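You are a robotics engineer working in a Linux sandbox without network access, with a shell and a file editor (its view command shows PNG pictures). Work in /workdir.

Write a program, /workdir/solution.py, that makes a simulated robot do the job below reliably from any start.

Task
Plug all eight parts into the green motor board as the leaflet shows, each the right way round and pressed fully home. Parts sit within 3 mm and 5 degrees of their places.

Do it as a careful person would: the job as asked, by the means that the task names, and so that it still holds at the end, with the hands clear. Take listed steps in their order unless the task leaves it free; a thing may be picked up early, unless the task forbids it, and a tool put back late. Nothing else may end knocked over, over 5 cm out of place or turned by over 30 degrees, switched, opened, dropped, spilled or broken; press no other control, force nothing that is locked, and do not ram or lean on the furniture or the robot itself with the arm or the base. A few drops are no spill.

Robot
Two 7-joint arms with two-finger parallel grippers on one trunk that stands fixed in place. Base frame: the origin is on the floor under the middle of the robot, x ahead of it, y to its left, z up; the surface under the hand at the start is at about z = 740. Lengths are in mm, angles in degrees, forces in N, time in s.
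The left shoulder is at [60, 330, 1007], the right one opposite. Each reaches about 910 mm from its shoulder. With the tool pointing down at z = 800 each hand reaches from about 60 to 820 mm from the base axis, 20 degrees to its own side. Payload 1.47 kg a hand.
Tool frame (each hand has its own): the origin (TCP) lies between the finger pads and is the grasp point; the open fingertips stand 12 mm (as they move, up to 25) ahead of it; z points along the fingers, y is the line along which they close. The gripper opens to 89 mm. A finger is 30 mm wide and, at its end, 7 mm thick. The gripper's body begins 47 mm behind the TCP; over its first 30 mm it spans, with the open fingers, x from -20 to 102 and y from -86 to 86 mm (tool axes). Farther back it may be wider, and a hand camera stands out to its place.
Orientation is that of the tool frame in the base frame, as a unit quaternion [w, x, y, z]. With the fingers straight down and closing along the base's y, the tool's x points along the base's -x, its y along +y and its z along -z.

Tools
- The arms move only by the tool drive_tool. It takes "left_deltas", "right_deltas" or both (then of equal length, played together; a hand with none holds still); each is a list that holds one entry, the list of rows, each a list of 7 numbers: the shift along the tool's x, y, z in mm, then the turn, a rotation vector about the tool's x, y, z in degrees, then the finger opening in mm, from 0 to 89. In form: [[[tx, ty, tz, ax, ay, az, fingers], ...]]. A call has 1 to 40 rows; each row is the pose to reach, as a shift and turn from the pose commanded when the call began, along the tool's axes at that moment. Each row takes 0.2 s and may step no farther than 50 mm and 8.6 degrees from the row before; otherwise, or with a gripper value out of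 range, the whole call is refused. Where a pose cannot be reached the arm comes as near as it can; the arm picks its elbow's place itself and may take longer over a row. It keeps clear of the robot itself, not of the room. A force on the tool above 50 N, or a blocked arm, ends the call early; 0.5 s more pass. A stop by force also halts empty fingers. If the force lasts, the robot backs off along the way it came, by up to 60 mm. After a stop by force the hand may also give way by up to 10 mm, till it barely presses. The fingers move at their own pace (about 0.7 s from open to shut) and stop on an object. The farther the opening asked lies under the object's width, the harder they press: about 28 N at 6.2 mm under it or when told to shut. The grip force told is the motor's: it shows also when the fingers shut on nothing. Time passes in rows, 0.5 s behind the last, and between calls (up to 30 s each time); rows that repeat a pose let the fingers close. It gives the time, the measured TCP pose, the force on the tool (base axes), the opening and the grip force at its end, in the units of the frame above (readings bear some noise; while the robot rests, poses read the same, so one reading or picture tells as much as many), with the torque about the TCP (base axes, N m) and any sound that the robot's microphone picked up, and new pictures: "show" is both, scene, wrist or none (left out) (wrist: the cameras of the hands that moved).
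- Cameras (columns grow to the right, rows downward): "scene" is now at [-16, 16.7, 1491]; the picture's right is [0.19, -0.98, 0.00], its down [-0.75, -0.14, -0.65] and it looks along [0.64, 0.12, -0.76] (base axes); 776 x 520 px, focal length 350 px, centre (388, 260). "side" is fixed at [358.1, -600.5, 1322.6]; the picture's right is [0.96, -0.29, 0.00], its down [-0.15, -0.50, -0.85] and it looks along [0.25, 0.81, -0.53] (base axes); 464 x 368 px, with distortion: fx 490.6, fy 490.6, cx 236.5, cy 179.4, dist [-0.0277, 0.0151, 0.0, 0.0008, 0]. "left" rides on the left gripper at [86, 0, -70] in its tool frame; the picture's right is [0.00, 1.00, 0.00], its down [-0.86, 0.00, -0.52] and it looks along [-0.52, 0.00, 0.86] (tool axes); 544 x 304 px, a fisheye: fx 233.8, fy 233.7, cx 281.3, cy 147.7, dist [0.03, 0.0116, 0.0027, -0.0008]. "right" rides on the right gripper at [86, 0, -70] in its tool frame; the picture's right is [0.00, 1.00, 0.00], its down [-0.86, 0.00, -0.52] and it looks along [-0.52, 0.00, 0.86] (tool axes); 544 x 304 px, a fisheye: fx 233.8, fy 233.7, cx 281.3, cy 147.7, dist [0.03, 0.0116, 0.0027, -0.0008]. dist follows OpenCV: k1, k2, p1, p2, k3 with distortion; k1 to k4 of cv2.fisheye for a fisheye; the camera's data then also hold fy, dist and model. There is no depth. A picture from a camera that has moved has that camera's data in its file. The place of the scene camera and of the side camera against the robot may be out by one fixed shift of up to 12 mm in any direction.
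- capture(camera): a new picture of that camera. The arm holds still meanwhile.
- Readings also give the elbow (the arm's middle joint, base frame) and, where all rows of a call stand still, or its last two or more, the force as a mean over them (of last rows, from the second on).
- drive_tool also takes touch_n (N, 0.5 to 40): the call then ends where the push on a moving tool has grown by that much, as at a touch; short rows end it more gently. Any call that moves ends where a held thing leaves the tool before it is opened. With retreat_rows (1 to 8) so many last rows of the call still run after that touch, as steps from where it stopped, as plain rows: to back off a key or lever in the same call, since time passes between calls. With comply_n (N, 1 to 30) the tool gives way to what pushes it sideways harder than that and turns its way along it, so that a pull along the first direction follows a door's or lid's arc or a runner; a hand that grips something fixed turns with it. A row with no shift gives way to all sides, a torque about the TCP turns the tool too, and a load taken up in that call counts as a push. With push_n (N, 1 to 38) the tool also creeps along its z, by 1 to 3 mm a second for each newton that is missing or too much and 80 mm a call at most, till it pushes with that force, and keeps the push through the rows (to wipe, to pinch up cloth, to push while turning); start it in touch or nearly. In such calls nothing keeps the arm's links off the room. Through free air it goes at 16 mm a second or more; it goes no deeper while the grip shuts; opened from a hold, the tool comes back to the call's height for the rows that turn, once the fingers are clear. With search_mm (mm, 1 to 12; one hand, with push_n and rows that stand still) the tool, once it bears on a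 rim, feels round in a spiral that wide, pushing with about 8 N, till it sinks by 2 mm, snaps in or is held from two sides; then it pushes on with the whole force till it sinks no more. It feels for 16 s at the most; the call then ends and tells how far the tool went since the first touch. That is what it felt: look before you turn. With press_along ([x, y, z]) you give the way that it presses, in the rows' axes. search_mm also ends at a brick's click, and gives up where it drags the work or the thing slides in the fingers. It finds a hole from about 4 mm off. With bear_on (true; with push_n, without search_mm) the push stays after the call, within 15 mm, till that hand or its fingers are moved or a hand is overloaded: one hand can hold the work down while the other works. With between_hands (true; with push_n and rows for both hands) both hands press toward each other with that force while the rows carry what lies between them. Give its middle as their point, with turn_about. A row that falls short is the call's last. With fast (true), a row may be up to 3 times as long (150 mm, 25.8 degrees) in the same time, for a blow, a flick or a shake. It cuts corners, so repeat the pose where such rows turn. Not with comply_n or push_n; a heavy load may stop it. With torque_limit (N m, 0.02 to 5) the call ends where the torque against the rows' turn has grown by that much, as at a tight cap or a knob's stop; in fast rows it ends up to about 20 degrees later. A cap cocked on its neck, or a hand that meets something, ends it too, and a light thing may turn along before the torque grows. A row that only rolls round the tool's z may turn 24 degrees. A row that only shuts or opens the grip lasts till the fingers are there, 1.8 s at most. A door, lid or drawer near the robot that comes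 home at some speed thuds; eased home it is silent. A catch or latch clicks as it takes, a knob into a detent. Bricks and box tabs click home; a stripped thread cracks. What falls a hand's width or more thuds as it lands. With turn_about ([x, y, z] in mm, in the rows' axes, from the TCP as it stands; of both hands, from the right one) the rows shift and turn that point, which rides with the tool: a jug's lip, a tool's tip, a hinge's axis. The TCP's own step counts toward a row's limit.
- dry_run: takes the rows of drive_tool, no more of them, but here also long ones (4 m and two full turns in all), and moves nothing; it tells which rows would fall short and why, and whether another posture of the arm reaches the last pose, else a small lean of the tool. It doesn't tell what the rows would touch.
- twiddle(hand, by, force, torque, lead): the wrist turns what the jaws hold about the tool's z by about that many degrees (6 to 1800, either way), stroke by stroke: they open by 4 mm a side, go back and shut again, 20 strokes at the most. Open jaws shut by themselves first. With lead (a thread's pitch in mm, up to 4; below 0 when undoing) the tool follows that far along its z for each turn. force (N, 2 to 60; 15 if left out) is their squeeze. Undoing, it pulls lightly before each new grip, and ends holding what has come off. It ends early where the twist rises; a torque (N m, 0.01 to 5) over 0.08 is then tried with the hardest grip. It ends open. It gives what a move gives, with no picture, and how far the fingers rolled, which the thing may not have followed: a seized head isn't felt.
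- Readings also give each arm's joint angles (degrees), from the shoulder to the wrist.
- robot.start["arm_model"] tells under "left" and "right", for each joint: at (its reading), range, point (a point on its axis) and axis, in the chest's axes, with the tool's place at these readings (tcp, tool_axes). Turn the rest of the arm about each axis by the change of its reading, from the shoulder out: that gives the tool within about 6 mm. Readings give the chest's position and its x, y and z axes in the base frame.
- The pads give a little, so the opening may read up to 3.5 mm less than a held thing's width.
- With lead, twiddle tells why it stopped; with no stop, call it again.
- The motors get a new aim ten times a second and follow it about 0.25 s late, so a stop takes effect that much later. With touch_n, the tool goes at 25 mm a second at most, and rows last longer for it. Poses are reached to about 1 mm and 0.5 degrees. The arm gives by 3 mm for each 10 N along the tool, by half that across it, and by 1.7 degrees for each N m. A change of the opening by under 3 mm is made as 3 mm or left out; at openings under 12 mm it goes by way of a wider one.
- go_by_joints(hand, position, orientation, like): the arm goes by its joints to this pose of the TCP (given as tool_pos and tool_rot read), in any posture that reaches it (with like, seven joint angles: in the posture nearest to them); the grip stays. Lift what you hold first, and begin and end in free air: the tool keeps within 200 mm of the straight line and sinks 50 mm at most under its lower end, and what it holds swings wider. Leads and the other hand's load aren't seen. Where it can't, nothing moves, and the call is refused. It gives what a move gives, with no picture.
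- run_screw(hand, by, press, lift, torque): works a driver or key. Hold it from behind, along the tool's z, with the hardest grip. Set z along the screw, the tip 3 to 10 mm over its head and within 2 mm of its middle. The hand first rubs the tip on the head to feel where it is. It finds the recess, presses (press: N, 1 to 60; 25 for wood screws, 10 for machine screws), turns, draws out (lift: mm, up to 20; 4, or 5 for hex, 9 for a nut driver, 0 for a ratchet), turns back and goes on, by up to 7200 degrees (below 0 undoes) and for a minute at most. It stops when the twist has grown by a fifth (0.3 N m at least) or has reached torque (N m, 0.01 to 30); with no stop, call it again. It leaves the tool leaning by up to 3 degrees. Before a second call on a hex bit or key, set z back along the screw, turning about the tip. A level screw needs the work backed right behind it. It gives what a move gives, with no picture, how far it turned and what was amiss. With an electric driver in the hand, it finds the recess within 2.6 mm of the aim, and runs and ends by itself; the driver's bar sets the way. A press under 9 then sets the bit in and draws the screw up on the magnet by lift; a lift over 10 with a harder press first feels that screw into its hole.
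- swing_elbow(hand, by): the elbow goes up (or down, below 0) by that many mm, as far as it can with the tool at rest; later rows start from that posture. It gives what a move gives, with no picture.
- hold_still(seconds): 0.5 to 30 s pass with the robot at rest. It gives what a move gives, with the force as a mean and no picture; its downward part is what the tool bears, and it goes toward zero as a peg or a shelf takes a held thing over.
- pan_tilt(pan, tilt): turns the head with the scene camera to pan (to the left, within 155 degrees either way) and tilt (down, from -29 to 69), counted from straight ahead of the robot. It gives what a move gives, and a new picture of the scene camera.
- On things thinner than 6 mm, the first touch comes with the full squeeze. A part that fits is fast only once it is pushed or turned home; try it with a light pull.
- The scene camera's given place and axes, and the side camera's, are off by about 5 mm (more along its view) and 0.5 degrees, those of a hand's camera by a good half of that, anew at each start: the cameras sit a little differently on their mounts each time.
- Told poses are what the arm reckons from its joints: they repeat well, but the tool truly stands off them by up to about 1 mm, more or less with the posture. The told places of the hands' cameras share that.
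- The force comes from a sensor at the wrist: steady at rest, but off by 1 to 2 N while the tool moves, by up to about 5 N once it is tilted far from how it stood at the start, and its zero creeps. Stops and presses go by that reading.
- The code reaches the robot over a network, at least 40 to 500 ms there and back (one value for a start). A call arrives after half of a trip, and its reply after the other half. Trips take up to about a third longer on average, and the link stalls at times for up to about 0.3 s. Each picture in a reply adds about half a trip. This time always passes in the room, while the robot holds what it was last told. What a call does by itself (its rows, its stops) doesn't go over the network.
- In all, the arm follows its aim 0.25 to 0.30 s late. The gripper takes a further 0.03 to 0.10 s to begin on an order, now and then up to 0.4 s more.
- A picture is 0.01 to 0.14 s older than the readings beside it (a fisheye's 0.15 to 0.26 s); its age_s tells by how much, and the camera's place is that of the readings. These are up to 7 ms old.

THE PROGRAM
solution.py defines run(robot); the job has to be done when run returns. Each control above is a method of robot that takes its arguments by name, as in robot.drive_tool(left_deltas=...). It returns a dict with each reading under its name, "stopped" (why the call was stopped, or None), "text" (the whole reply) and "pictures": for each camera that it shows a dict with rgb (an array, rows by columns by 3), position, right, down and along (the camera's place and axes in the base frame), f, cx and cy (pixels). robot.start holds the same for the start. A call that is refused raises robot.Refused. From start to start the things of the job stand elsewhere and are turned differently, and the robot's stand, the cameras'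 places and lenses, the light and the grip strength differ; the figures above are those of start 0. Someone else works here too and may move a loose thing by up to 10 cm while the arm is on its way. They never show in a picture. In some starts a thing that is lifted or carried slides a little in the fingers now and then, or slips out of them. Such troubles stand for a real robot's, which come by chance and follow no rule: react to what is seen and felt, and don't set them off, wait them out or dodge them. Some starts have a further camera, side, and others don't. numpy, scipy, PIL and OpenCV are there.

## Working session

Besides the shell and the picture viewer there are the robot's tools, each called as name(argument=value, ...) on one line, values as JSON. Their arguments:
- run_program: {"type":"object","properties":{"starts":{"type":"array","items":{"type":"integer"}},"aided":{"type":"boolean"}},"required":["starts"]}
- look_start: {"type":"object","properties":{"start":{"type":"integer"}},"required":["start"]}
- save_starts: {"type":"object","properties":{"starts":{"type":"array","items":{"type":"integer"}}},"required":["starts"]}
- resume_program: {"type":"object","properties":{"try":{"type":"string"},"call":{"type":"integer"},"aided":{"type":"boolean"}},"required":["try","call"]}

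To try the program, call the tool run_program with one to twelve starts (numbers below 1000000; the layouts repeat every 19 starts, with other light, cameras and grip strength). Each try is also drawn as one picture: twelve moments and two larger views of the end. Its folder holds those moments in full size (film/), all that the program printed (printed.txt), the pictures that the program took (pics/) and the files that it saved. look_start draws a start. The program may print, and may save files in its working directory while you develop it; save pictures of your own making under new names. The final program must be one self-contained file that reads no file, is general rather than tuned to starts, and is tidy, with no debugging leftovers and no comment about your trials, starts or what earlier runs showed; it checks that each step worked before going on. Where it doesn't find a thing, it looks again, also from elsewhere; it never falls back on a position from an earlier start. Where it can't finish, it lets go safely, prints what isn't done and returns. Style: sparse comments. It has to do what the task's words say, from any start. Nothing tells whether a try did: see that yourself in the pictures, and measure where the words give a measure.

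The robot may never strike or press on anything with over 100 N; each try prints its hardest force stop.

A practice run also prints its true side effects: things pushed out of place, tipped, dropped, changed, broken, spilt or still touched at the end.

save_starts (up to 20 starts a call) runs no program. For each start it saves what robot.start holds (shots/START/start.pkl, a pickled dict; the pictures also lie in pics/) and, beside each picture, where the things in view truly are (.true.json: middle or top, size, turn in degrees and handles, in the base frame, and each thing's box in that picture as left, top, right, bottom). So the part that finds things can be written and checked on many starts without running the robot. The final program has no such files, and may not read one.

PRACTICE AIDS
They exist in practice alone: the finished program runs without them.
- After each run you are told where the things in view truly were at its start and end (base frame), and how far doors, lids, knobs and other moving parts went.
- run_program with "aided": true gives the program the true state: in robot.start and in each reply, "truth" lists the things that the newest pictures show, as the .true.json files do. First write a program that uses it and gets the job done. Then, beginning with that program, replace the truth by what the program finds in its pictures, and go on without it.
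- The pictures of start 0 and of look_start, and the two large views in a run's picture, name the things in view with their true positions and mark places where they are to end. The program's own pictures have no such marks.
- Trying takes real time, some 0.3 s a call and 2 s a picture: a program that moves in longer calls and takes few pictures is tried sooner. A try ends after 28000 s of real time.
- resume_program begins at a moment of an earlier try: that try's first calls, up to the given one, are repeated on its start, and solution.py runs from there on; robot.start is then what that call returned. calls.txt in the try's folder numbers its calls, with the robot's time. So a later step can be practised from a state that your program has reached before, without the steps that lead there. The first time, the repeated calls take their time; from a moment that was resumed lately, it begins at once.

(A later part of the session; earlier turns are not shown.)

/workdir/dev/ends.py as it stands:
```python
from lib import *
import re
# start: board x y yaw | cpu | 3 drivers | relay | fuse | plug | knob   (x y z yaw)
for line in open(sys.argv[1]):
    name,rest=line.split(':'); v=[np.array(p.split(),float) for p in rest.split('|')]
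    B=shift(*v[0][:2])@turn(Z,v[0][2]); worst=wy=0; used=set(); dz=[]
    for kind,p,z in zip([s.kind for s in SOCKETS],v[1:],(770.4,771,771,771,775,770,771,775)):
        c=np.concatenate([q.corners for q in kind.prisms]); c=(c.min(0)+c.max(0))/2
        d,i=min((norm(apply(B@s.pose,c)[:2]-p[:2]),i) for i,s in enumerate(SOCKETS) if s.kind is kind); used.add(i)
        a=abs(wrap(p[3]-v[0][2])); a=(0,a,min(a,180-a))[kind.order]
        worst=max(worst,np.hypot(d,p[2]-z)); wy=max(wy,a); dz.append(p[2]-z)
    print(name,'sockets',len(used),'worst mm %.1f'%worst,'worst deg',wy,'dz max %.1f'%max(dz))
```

run_program(starts=[148,149,150,151,152,153,154,155,156,157])

```text
start 148: the program ran to its end; ended at 907 s after 461 calls; force stops 0; side effects: none; picture: runs/045_start148/film.png
truly, at the start (base frame, mm): motor board middle [554.0, 210.0, 759.0], turned 101.0 degrees; processor module middle [537.0, -40.0, 762.0], turned -87.0 degrees; motor driver middle [643.0, -22.0, 763.0], turned -87.0 degrees; motor driver middle [645.0, -77.0, 763.0], turned -87.0 degrees; motor driver middle [648.0, -132.0, 763.0], turned -87.0 degrees; relay middle [604.0, -20.0, 761.0], turned 86.0 degrees; fuse middle [593.0, -79.0, 762.0], turned -87.0 degrees; terminal plug middle [572.0, -115.0, 759.0], turned -173.0 degrees; speed knob middle [542.0, -124.0, 760.0], turned -87.0 degrees; module board middle [588.0, -80.0, 749.0], turned -87.0 degrees
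truly, at the end (base frame, mm): motor board middle [554.0, 210.0, 759.0], turned 101.0 degrees; processor module middle [587.0, 169.0, 771.0], turned 101.0 degrees; motor driver middle [542.0, 148.0, 771.0], turned 102.0 degrees; motor driver middle [533.0, 190.0, 771.0], turned 102.0 degrees; motor driver middle [525.0, 231.0, 771.0], turned 101.0 degrees; relay middle [569.0, 256.0, 775.0], turned 101.0 degrees; fuse middle [563.0, 286.0, 770.0], turned -78.0 degrees; terminal plug middle [517.0, 270.0, 771.0], turned 101.0 degrees; speed knob middle [577.0, 221.0, 775.0], turned -113.0 degrees
1: the processor module is home.
2: the motor driver is home.
3: the motor driver is home.
4: the motor driver is home.
5: the relay is home.
6: the fuse is home.
7: the terminal plug is home.
8: the speed knob is home.
All eight parts are home.

start 149: the program ran to its end; ended at 965 s after 506 calls; force stops 0; side effects: none; picture: runs/045_start149/film.png
truly, at the start (base frame, mm): motor board middle [634.0, 175.0, 759.0], turned -26.0 degrees; processor module middle [547.0, -37.0, 762.0], turned -90.0 degrees; motor driver middle [653.0, -25.0, 763.0], turned -90.0 degrees; motor driver middle [653.0, -80.0, 763.0], turned -90.0 degrees; motor driver middle [653.0, -135.0, 763.0], turned -90.0 degrees; relay middle [600.0, -25.0, 767.0], turned -90.0 degrees; fuse middle [629.0, -82.0, 754.0], turned 0.0 degrees; terminal plug middle [584.0, -135.0, 759.0], turned -11.0 degrees; speed knob middle [543.0, -94.0, 760.0], turned -136.0 degrees; module board middle [595.0, -80.0, 749.0], turned -90.0 degrees
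truly, at the end (base frame, mm): motor board middle [634.0, 175.0, 759.0], turned -26.0 degrees; processor module middle [582.0, 174.0, 771.0], turned -26.0 degrees; motor driver middle [631.0, 205.0, 771.0], turned -26.0 degrees; motor driver middle [593.0, 223.0, 771.0], turned -26.0 degrees; motor driver middle [669.0, 186.0, 771.0], turned -26.0 degrees; relay middle [662.0, 135.0, 775.0], turned -26.0 degrees; fuse middle [690.0, 122.0, 770.0], turned -26.0 degrees; terminal plug middle [705.0, 169.0, 771.0], turned 155.0 degrees; speed knob middle [629.0, 151.0, 775.0], turned -110.0 degrees
1: the processor module is home.
2: the motor driver is home.
3: the motor driver is home.
4: the motor driver is home.
5: the relay is home.
6: the fuse is home.
7: the terminal plug is home.
8: the speed knob is home.
All eight parts are home.

start 150: the program ran to its end; ended at 1264 s after 573 calls; force stops 0; side effects: none; picture: runs/045_start150/film.png
truly, at the start (base frame, mm): motor board middle [543.0, 213.0, 759.0], turned -15.0 degrees; processor module middle [547.0, -37.0, 762.0], turned -90.0 degrees; motor driver middle [653.0, -25.0, 763.0], turned -90.0 degrees; motor driver middle [653.0, -80.0, 763.0], turned -90.0 degrees; motor driver middle [653.0, -135.0, 763.0], turned -90.0 degrees; relay middle [600.0, -25.0, 767.0], turned -90.0 degrees; fuse middle [600.0, -80.0, 762.0], turned -90.0 degrees; terminal plug middle [600.0, -135.0, 762.0], turned -90.0 degrees; speed knob middle [542.0, -107.0, 760.0], turned 17.0 degrees; module board middle [595.0, -80.0, 749.0], turned -90.0 degrees
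truly, at the end (base frame, mm): motor board middle [542.0, 213.0, 759.0], turned -15.0 degrees; processor module middle [491.0, 202.0, 771.0], turned -15.0 degrees; motor driver middle [493.0, 252.0, 771.0], turned -15.0 degrees; motor driver middle [534.0, 241.0, 771.0], turned -15.0 degrees; motor driver middle [574.0, 230.0, 771.0], turned -15.0 degrees; relay middle [577.0, 179.0, 775.0], turned 165.0 degrees; fuse middle [607.0, 171.0, 770.0], turned -14.0 degrees; terminal plug middle [613.0, 220.0, 771.0], turned 165.0 degrees; speed knob middle [542.0, 188.0, 775.0], turned 48.0 degrees
1: the processor module is home.
2: the motor driver is home.
3: the motor driver is home.
4: the motor driver is home.
Trying again: the relay slipped out.
5: the relay is home.
6: the fuse is home.
Trying again: the left hand was held up.
While clearing the hands: the terminal plug slipped out.
Trying again: the terminal plug slipped out.
7: the terminal plug is home.
8: the speed knob is home.
All eight parts are home.

start 151: the program ran to its end; ended at 1200 s after 585 calls; force stops 0; side effects: none; picture: runs/045_start151/film.png
truly, at the start (base frame, mm): motor board middle [696.0, 196.0, 759.0], turned -55.0 degrees; processor module middle [643.0, -63.0, 762.0], turned 145.0 degrees; motor driver middle [756.0, -28.0, 763.0], turned -94.0 degrees; motor driver middle [752.0, -83.0, 763.0], turned -94.0 degrees; motor driver middle [748.0, -138.0, 763.0], turned -94.0 degrees; relay middle [703.0, -24.0, 767.0], turned -94.0 degrees; fuse middle [699.0, -79.0, 762.0], turned -94.0 degrees; terminal plug middle [695.0, -134.0, 762.0], turned -94.0 degrees; speed knob middle [643.0, -117.0, 760.0], turned -94.0 degrees
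truly, at the end (base frame, mm): motor board middle [695.0, 197.0, 759.0], turned -55.0 degrees; processor module middle [649.0, 221.0, 770.0], turned -55.0 degrees; motor driver middle [682.0, 258.0, 771.0], turned -55.0 degrees; motor driver middle [707.0, 224.0, 771.0], turned -55.0 degrees; motor driver middle [731.0, 190.0, 771.0], turned -55.0 degrees; relay middle [700.0, 149.0, 775.0], turned -55.0 degrees; fuse middle [718.0, 123.0, 770.0], turned -55.0 degrees; terminal plug middle [754.0, 157.0, 771.0], turned -55.0 degrees; speed knob middle [679.0, 178.0, 775.0], turned -97.0 degrees
1: the processor module is home.
2: the motor driver is home.
3: the motor driver is home.
4: the motor driver is home.
5: the relay is home.
6: the fuse is home.
7: the terminal plug is home.
8: the speed knob is home.
All eight parts are home.

start 152: the program ran to its end; ended at 1429 s after 638 calls; force stops 0; side effects: none; picture: runs/045_start152/film.png
truly, at the start (base frame, mm): motor board middle [634.0, 141.0, 759.0], turned -137.0 degrees; processor module middle [547.0, -37.0, 762.0], turned -90.0 degrees; motor driver middle [653.0, -25.0, 763.0], turned -90.0 degrees; motor driver middle [653.0, -80.0, 763.0], turned -90.0 degrees; motor driver middle [653.0, -135.0, 763.0], turned -90.0 degrees; relay middle [585.0, -45.0, 761.0], turned 102.0 degrees; fuse middle [622.0, -31.0, 754.0], turned 21.0 degrees; terminal plug middle [600.0, -135.0, 762.0], turned -90.0 degrees; speed knob middle [547.0, -122.0, 760.0], turned -90.0 degrees; module board middle [595.0, -80.0, 749.0], turned -90.0 degrees
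truly, at the end (base frame, mm): motor board middle [634.0, 141.0, 759.0], turned -137.0 degrees; processor module middle [652.0, 190.0, 770.0], turned -137.0 degrees; motor driver middle [694.0, 162.0, 771.0], turned -137.0 degrees; motor driver middle [663.0, 134.0, 771.0], turned -137.0 degrees; motor driver middle [632.0, 105.0, 771.0], turned -137.0 degrees; relay middle [587.0, 130.0, 775.0], turned 43.0 degrees; fuse middle [564.0, 109.0, 770.0], turned 43.0 degrees; terminal plug middle [602.0, 78.0, 771.0], turned -137.0 degrees; speed knob middle [613.0, 154.0, 775.0], turned -59.0 degrees
1: the processor module is home.
2: the motor driver is home.
3: the motor driver is home.
Trying again: the motor driver slipped out.
Trying again: the motor driver does not go into its socket.
4: the motor driver is home.
5: the relay is home.
6: the fuse is home.
7: the terminal plug is home.
8: the speed knob is home.
All eight parts are home.

start 153: the program ran to its end; ended at 1254 s after 581 calls; force stops 0; side effects: none; picture: runs/045_start153/film.png
truly, at the start (base frame, mm): motor board middle [593.0, 179.0, 759.0], turned 94.0 degrees; processor module middle [553.0, -66.0, 762.0], turned 171.0 degrees; motor driver middle [653.0, -25.0, 763.0], turned -90.0 degrees; motor driver middle [653.0, -80.0, 763.0], turned -90.0 degrees; motor driver middle [653.0, -135.0, 763.0], turned -90.0 degrees; relay middle [600.0, -25.0, 767.0], turned -90.0 degrees; fuse middle [600.0, -80.0, 762.0], turned -90.0 degrees; terminal plug middle [578.0, -109.0, 759.0], turned -11.0 degrees; speed knob middle [547.0, -122.0, 760.0], turned -90.0 degrees; module board middle [595.0, -80.0, 749.0], turned -90.0 degrees
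truly, at the end (base frame, mm): motor board middle [593.0, 179.0, 759.0], turned 94.0 degrees; processor module middle [620.0, 133.0, 771.0], turned 93.0 degrees; motor driver middle [567.0, 203.0, 771.0], turned 93.0 degrees; motor driver middle [569.0, 161.0, 771.0], turned 94.0 degrees; motor driver middle [572.0, 119.0, 771.0], turned 94.0 degrees; relay middle [615.0, 222.0, 775.0], turned -87.0 degrees; fuse middle [612.0, 253.0, 770.0], turned -87.0 degrees; terminal plug middle [564.0, 243.0, 771.0], turned 94.0 degrees; speed knob middle [617.0, 186.0, 775.0], turned -118.0 degrees
Trying again: the processor module slipped out.
1: the processor module is home.
2: the motor driver is home.
3: the motor driver is home.
4: the motor driver is home.
5: the relay is home.
6: the fuse is home.
Trying again: the terminal plug slipped out.
Trying again: the terminal plug slipped out.
Trying again: the terminal plug slipped out.
7: the terminal plug is home.
8: the speed knob is home.
All eight parts are home.

start 154: the program ran to its end; ended at 1406 s after 653 calls; force stops 0; side effects: none; picture: runs/045_start154/film.png
truly, at the start (base frame, mm): motor board middle [587.0, 228.0, 759.0], turned -132.0 degrees; processor module middle [549.0, 17.0, 762.0], turned -93.0 degrees; motor driver middle [656.0, 24.0, 763.0], turned -93.0 degrees; motor driver middle [639.0, -44.0, 763.0], turned -7.0 degrees; motor driver middle [650.0, -85.0, 763.0], turned -93.0 degrees; relay middle [603.0, 27.0, 767.0], turned -93.0 degrees; fuse middle [586.0, -51.0, 754.0], turned -91.0 degrees; terminal plug middle [597.0, -83.0, 762.0], turned -93.0 degrees; speed knob middle [545.0, -67.0, 760.0], turned -93.0 degrees; module board middle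 [595.0, -28.0, 749.0], turned -93.0 degrees; controller leaflet middle [826.0, 255.0, 873.0], turned -94.0 degrees
truly, at the end (base frame, mm): motor board middle [587.0, 228.0, 759.0], turned -132.0 degrees; processor module middle [601.0, 279.0, 770.0], turned -132.0 degrees; motor driver middle [645.0, 255.0, 771.0], turned -132.0 degrees; motor driver middle [616.0, 223.0, 771.0], turned -132.0 degrees; motor driver middle [588.0, 192.0, 771.0], turned -132.0 degrees; relay middle [541.0, 213.0, 775.0], turned -132.0 degrees; fuse middle [521.0, 190.0, 770.0], turned -132.0 degrees; terminal plug middle [561.0, 163.0, 771.0], turned -132.0 degrees; speed knob middle [565.0, 240.0, 775.0], turned -29.0 degrees
Trying again: the processor module has been moved.
1: the processor module is home.
Trying again: the motor driver slipped out.
2: the motor driver is home.
3: the motor driver is home.
4: the motor driver is home.
5: the relay is home.
6: the fuse is home.
Trying again: the terminal plug slipped out.
Trying again: the terminal plug does not go into its socket.
7: the terminal plug is home.
8: the speed knob is home.
All eight parts are home.

start 155: the program ran to its end; ended at 1178 s after 580 calls; force stops 0; side effects: none; picture: runs/045_start155/film.png
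truly, at the start (base frame, mm): motor board middle [637.0, 213.0, 759.0], turned -36.0 degrees; processor module middle [597.0, -37.0, 762.0], turned -90.0 degrees; motor driver middle [703.0, -25.0, 763.0], turned -90.0 degrees; motor driver middle [703.0, -80.0, 763.0], turned -90.0 degrees; motor driver middle [703.0, -135.0, 763.0], turned -90.0 degrees; relay middle [650.0, -25.0, 767.0], turned -90.0 degrees; fuse middle [650.0, -80.0, 762.0], turned -90.0 degrees; terminal plug middle [650.0, -135.0, 762.0], turned -90.0 degrees; speed knob middle [597.0, -122.0, 760.0], turned -90.0 degrees; module board middle [645.0, -80.0, 749.0], turned -90.0 degrees
truly, at the end (base frame, mm): motor board middle [637.0, 213.0, 759.0], turned -36.0 degrees; processor module middle [586.0, 221.0, 770.0], turned -36.0 degrees; motor driver middle [673.0, 218.0, 771.0], turned -36.0 degrees; motor driver middle [639.0, 243.0, 771.0], turned -36.0 degrees; motor driver middle [605.0, 267.0, 771.0], turned -36.0 degrees; relay middle [657.0, 169.0, 775.0], turned -36.0 degrees; fuse middle [682.0, 150.0, 770.0], turned -37.0 degrees; terminal plug middle [706.0, 194.0, 771.0], turned -36.0 degrees; speed knob middle [628.0, 190.0, 775.0], turned -65.0 degrees
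1: the processor module is home.
2: the motor driver is home.
3: the motor driver is home.
4: the motor driver is home.
5: the relay is home.
6: the fuse is home.
Trying again: the terminal plug slipped out.
7: the terminal plug is home.
Trying again: the left hand was held up.
Trying again: the left hand was held up.
Trying again: the left hand was held up.
8: the speed knob is home.
All eight parts are home.

start 156: the program ran to its end; ended at 981 s after 481 calls; force stops 0; side effects: none; picture: runs/045_start156/film.png
truly, at the start (base frame, mm): motor board middle [635.0, 103.0, 759.0], turned -131.0 degrees; processor module middle [547.0, -87.0, 762.0], turned -90.0 degrees; motor driver middle [643.0, -73.0, 763.0], turned -177.0 degrees; motor driver middle [653.0, -130.0, 763.0], turned -90.0 degrees; motor driver middle [639.0, -189.0, 763.0], turned 167.0 degrees; relay middle [600.0, -75.0, 767.0], turned -90.0 degrees; fuse middle [621.0, -136.0, 754.0], turned -93.0 degrees; terminal plug middle [600.0, -185.0, 762.0], turned -90.0 degrees; speed knob middle [547.0, -172.0, 760.0], turned -90.0 degrees; module board middle [595.0, -130.0, 749.0], turned -90.0 degrees; controller leaflet middle [869.0, 143.0, 873.0], turned -91.0 degrees
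truly, at the end (base frame, mm): motor board middle [635.0, 103.0, 759.0], turned -131.0 degrees; processor module middle [648.0, 153.0, 771.0], turned -131.0 degrees; motor driver middle [692.0, 130.0, 771.0], turned -131.0 degrees; motor driver middle [664.0, 98.0, 772.0], turned -131.0 degrees; motor driver middle [637.0, 67.0, 771.0], turned -131.0 degrees; relay middle [589.0, 87.0, 775.0], turned -131.0 degrees; fuse middle [569.0, 64.0, 770.0], turned -131.0 degrees; terminal plug middle [610.0, 37.0, 771.0], turned -131.0 degrees; speed knob middle [613.0, 114.0, 775.0], turned -18.0 degrees
1: the processor module is home.
2: the motor driver is home.
3: the motor driver is home.
4: the motor driver is home.
5: the relay is home.
6: the fuse is home.
7: the terminal plug is home.
8: the speed knob is home.
All eight parts are home.

start 157: the program ran to its end; ended at 1145 s after 524 calls; force stops 0; side effects: none; picture: runs/045_start157/film.png
truly, at the start (base frame, mm): motor board middle [677.0, 104.0, 759.0], turned -145.0 degrees; processor module middle [609.0, -77.0, 762.0], turned -73.0 degrees; motor driver middle [703.0, -75.0, 763.0], turned -90.0 degrees; motor driver middle [703.0, -130.0, 763.0], turned -90.0 degrees; motor driver middle [703.0, -185.0, 763.0], turned -90.0 degrees; relay middle [650.0, -75.0, 767.0], turned -90.0 degrees; fuse middle [632.0, -150.0, 754.0], turned -119.0 degrees; terminal plug middle [650.0, -185.0, 762.0], turned -90.0 degrees; speed knob middle [605.0, -182.0, 760.0], turned 88.0 degrees; module board middle [645.0, -130.0, 749.0], turned -90.0 degrees
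truly, at the end (base frame, mm): motor board middle [677.0, 104.0, 759.0], turned -145.0 degrees; processor module middle [701.0, 150.0, 770.0], turned -145.0 degrees; motor driver middle [669.0, 69.0, 771.0], turned -145.0 degrees; motor driver middle [704.0, 93.0, 771.0], turned -145.0 degrees; motor driver middle [738.0, 117.0, 771.0], turned -145.0 degrees; relay middle [628.0, 100.0, 775.0], turned -145.0 degrees; fuse middle [603.0, 82.0, 770.0], turned -146.0 degrees; terminal plug middle [637.0, 46.0, 771.0], turned -145.0 degrees; speed knob middle [658.0, 121.0, 775.0], turned 108.0 degrees
1: the processor module is home.
2: the motor driver is home.
3: the motor driver is home.
4: the motor driver is home.
5: the relay is home.
Trying again: the fuse is no longer where it was.
6: the fuse is home.
7: the terminal plug is home.
8: the speed knob is home.
All eight parts are home.
```

```bash
cd /workdir; export OMP_NUM_THREADS=1; cat > /tmp/e045.txt <<'E'
148: 554 210 101|587 169 771 101|542 148 771 102|533 190 771 102|525 231 771 101|569 256 775 101|563 286 770 -78|517 270 771 101|577 221 775 -113
149: 634 175 -26|582 174 771 -26|631 205 771 -26|593 223 771 -26|669 186 771 -26|662 135 775 -26|690 122 770 -26|705 169 771 155|629 151 775 -110
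150: 542 213 -15|491 202 771 -15|493 252 771 -15|534 241 771 -15|574 230 771 -15|577 179 775 165|607 171 770 -14|613 220 771 165|542 188 775 48
151: 695 197 -55|649 221 770 -55|682 258 771 -55|707 224 771 -55|731 190 771 -55|700 149 775 -55|718 123 770 -55|754 157 771 -55|679 178 775 -97
152: 634 141 -137|652 190 770 -137|694 162 771 -137|663 134 771 -137|632 105 771 -137|587 130 775 43|564 109 770 43|602 78 771 -137|613 154 775 -59
153: 593 179 94|620 133 771 93|567 203 771 93|569 161 771 94|572 119 771 94|615 222 775 -87|612 253 770 -87|564 243 771 94|617 186 775 -118
154: 587 228 -132|601 279 770 -132|645 255 771 -132|616 223 771 -132|588 192 771 -132|541 213 775 -132|521 190 770 -132|561 163 771 -132|565 240 775 -29
155: 637 213 -36|586 221 770 -36|673 218 771 -36|639 243 771 -36|605 267 771 -36|657 169 775 -36|682 150 770 -37|706 194 771 -36|628 190 775 -65
156: 635 103 -131|648 153 771 -131|692 130 771 -131|664 98 772 -131|637 67 771 -131|589 87 775 -131|569 64 770 -131|610 37 771 -131|613 114 775 -18
157: 677 104 -145|701 150 770 -145|669 69 771 -145|704 93 771 -145|738 117 771 -145|628 100 775 -145|603 82 770 -146|637 46 771 -145|658 121 775 108
E
python3 dev/ends.py /tmp/e045.txt; tail -130 runs/045_start155/calls.txt | awk '{printf "%s:%s:%s ", $1,$2,substr($4,1,2)}'; echo; ls runs/045_start155/pics | tail -40 | tr '\n' ' '; cat runs/045_start155/pics/$(ls runs/045_start155/pics | grep json | tail -1)
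```

```text
148 sockets 8 worst mm 1.5 worst deg 1.0 dz max 0.6
149 sockets 8 worst mm 1.1 worst deg 1.0 dz max 0.6
150 sockets 8 worst mm 1.0 worst deg 1.0 dz max 0.6
151 sockets 8 worst mm 0.9 worst deg 0 dz max 0.0
152 sockets 8 worst mm 0.8 worst deg 0 dz max 0.0
153 sockets 8 worst mm 1.4 worst deg 1.0 dz max 0.6
154 sockets 8 worst mm 0.9 worst deg 0 dz max 0.0
155 sockets 8 worst mm 1.0 worst deg 1.0 dz max 0.0
156 sockets 8 worst mm 1.3 worst deg 0 dz max 1.0
157 sockets 8 worst mm 1.1 worst deg 1.0 dz max 0.0
451:945.0:dr 452:946.1:dr 453:947.1:dr 454:949.6:dr 455:950.7:dr 456:952.4:dr 457:953.9:dr 458:955.7:dr 459:957.2:dr 460:958.5:dr 461:962.0:dr 462:963.5:go 463:964.6:dr 464:969.2:dr 465:970.3:dr 466:971.7:dr 467:972.9:dr 468:974.1:dr 469:975.0:dr 470:975.9:dr 471:977.6:dr 472:978.9:dr 473:980.2:dr 474:981.4:dr 475:982.7:dr 476:984.0:dr 477:985.3:dr 478:986.4:dr 479:987.2:dr 480:989.1:dr 481:991.0:dr 482:992.3:dr 483:993.8:dr 484:995.3:dr 485:998.7:dr 486:1000.0:dr 487:1003.1:dr 488:1004.4:dr 489:1005.7:dr 490:1008.0:dr 491:1009.0:dr 492:1012.2:dr 493:1013.3:dr 494:1016.5:dr 495:1017.6:dr 496:1027.6:dr 497:1028.5:dr 498:1029.4:dr 499:1030.6:dr 500:1031.7:dr 501:1038.2:dr 502:1039.1:dr 503:1039.9:dr 504:1041.2:dr 505:1042.3:dr 506:1048.4:dr 507:1049.3:dr 508:1050.2:dr 509:1051.5:dr 510:1052.5:dr 511:1059.0:dr 512:1059.9:dr 513:1064.2:go 514:1065.7:dr 515:1066.8:dr 516:1070.0:dr 517:1071.0:dr 518:1074.5:dr 519:1075.6:dr 520:1085.1:dr 521:1086.3:dr 522:1087.6:dr 523:1090.1:dr 524:1091.2:dr 525:1093.1:dr 526:1094.1:dr 527:1096.5:dr 528:1098.0:dr 529:1101.7:dr 530:1103.6:dr 531:1104.8:dr 532:1105.9:dr 533:1107.1:dr 534:1108.0:dr 535:1110.2:dr 536:1111.5:dr 537:1112.7:dr 538:1114.0:dr 539:1115.3:dr 540:1116.6:dr 541:1117.7:dr 542:1119.5:dr 543:1120.8:dr 544:1121.9:dr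 545:1123.0:dr 546:1124.6:dr 547:1126.0:dr 548:1127.4:dr 549:1128.7:dr 550:1132.0:dr 551:1133.3:dr 552:1134.6:dr 553:1135.9:dr 554:1137.2:dr 555:1138.2:dr 556:1139.3:dr 557:1140.4:dr 558:1141.5:dr 559:1142.5:dr 560:1143.6:dr 561:1144.7:dr 562:1145.8:dr 563:1146.9:dr 564:1148.8:dr 565:1150.6:dr 566:1152.5:dr 567:1154.4:dr 568:1155.7:dr 569:1156.6:dr 570:1157.5:dr 571:1158.7:dr 572:1160.0:dr 573:1162.3:dr 574:1163.4:dr 575:1166.6:dr 576:1167.7:dr 577:1170.8:dr 578:1171.9:dr 579:1176.3:dr 580:1177.6:go 
501_left.json 501_left.png 503_left.json 503_left.png 505_left.json 505_left.png 516_left.json 516_left.png 518_left.json 518_left.png 520_left.json 520_left.png 545_left.json 545_left.png 547_left.json 547_left.png 549_left.json 549_left.png 570_left.json 570_left.png 572_left.json 572_left.png 574_left.json 574_left.png 576_left.json 576_left.png 581_left.json 581_left.png 585_left.json 585_left.png 588_left.json 588_left.png 601_left.json 601_left.png 631_left.json 631_left.png 633_left.json 633_left.png 635_left.json 635_left.png {"position": [664.8, 256.9, 897.5], "right": [0.8763, -0.4818, 0.0015], "down": [-0.4135, -0.7505, 0.5155], "along": [-0.2472, -0.4524, -0.8568], "f": 233.8, "cx": 281.3, "cy": 147.7, "fy": 233.7, "dist": [0.03, 0.0116, 0.0027, -0.0008], "model": "fisheye", "age_s": 0.199}
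```

View /workdir/runs/045_start155/film.png

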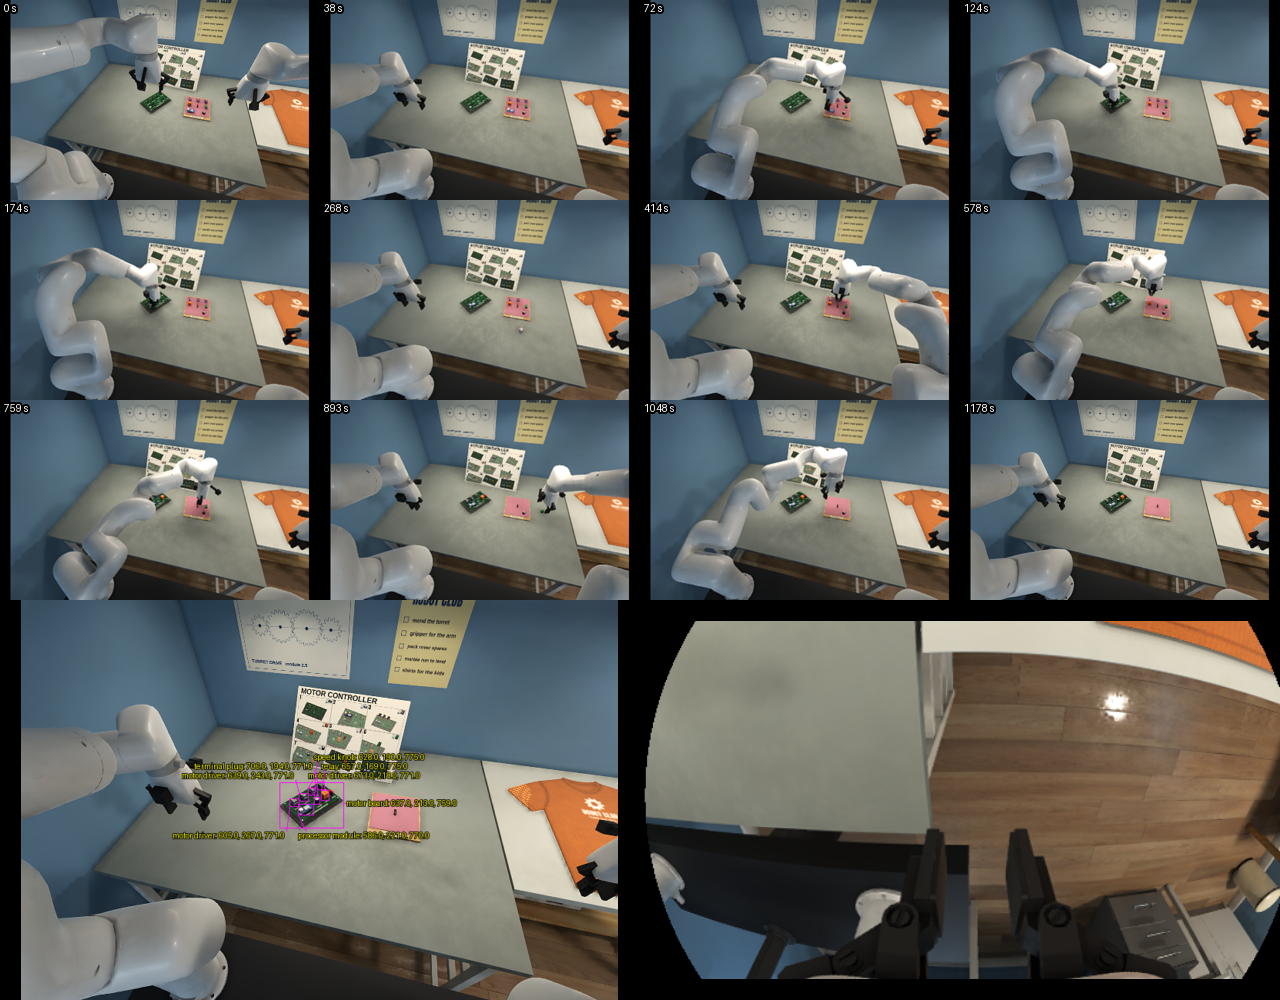

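```bash
cd /workdir && cmp solution.py /tmp/solution_043.py && echo same && wc -l solution.py && ls && grep -n "held up" -r src | head && ls tries 2>/dev/null | tail -5; find . -maxdepth 2 -name "*start155*"
```

```text
same
1848 solution.py
__pycache__
dev
pics
runs
shots
solution.py
src
start0
v
src/50_arm.py:71:            raise Trouble(f'the {self.side} hand was held up')
./runs/045_start155
```

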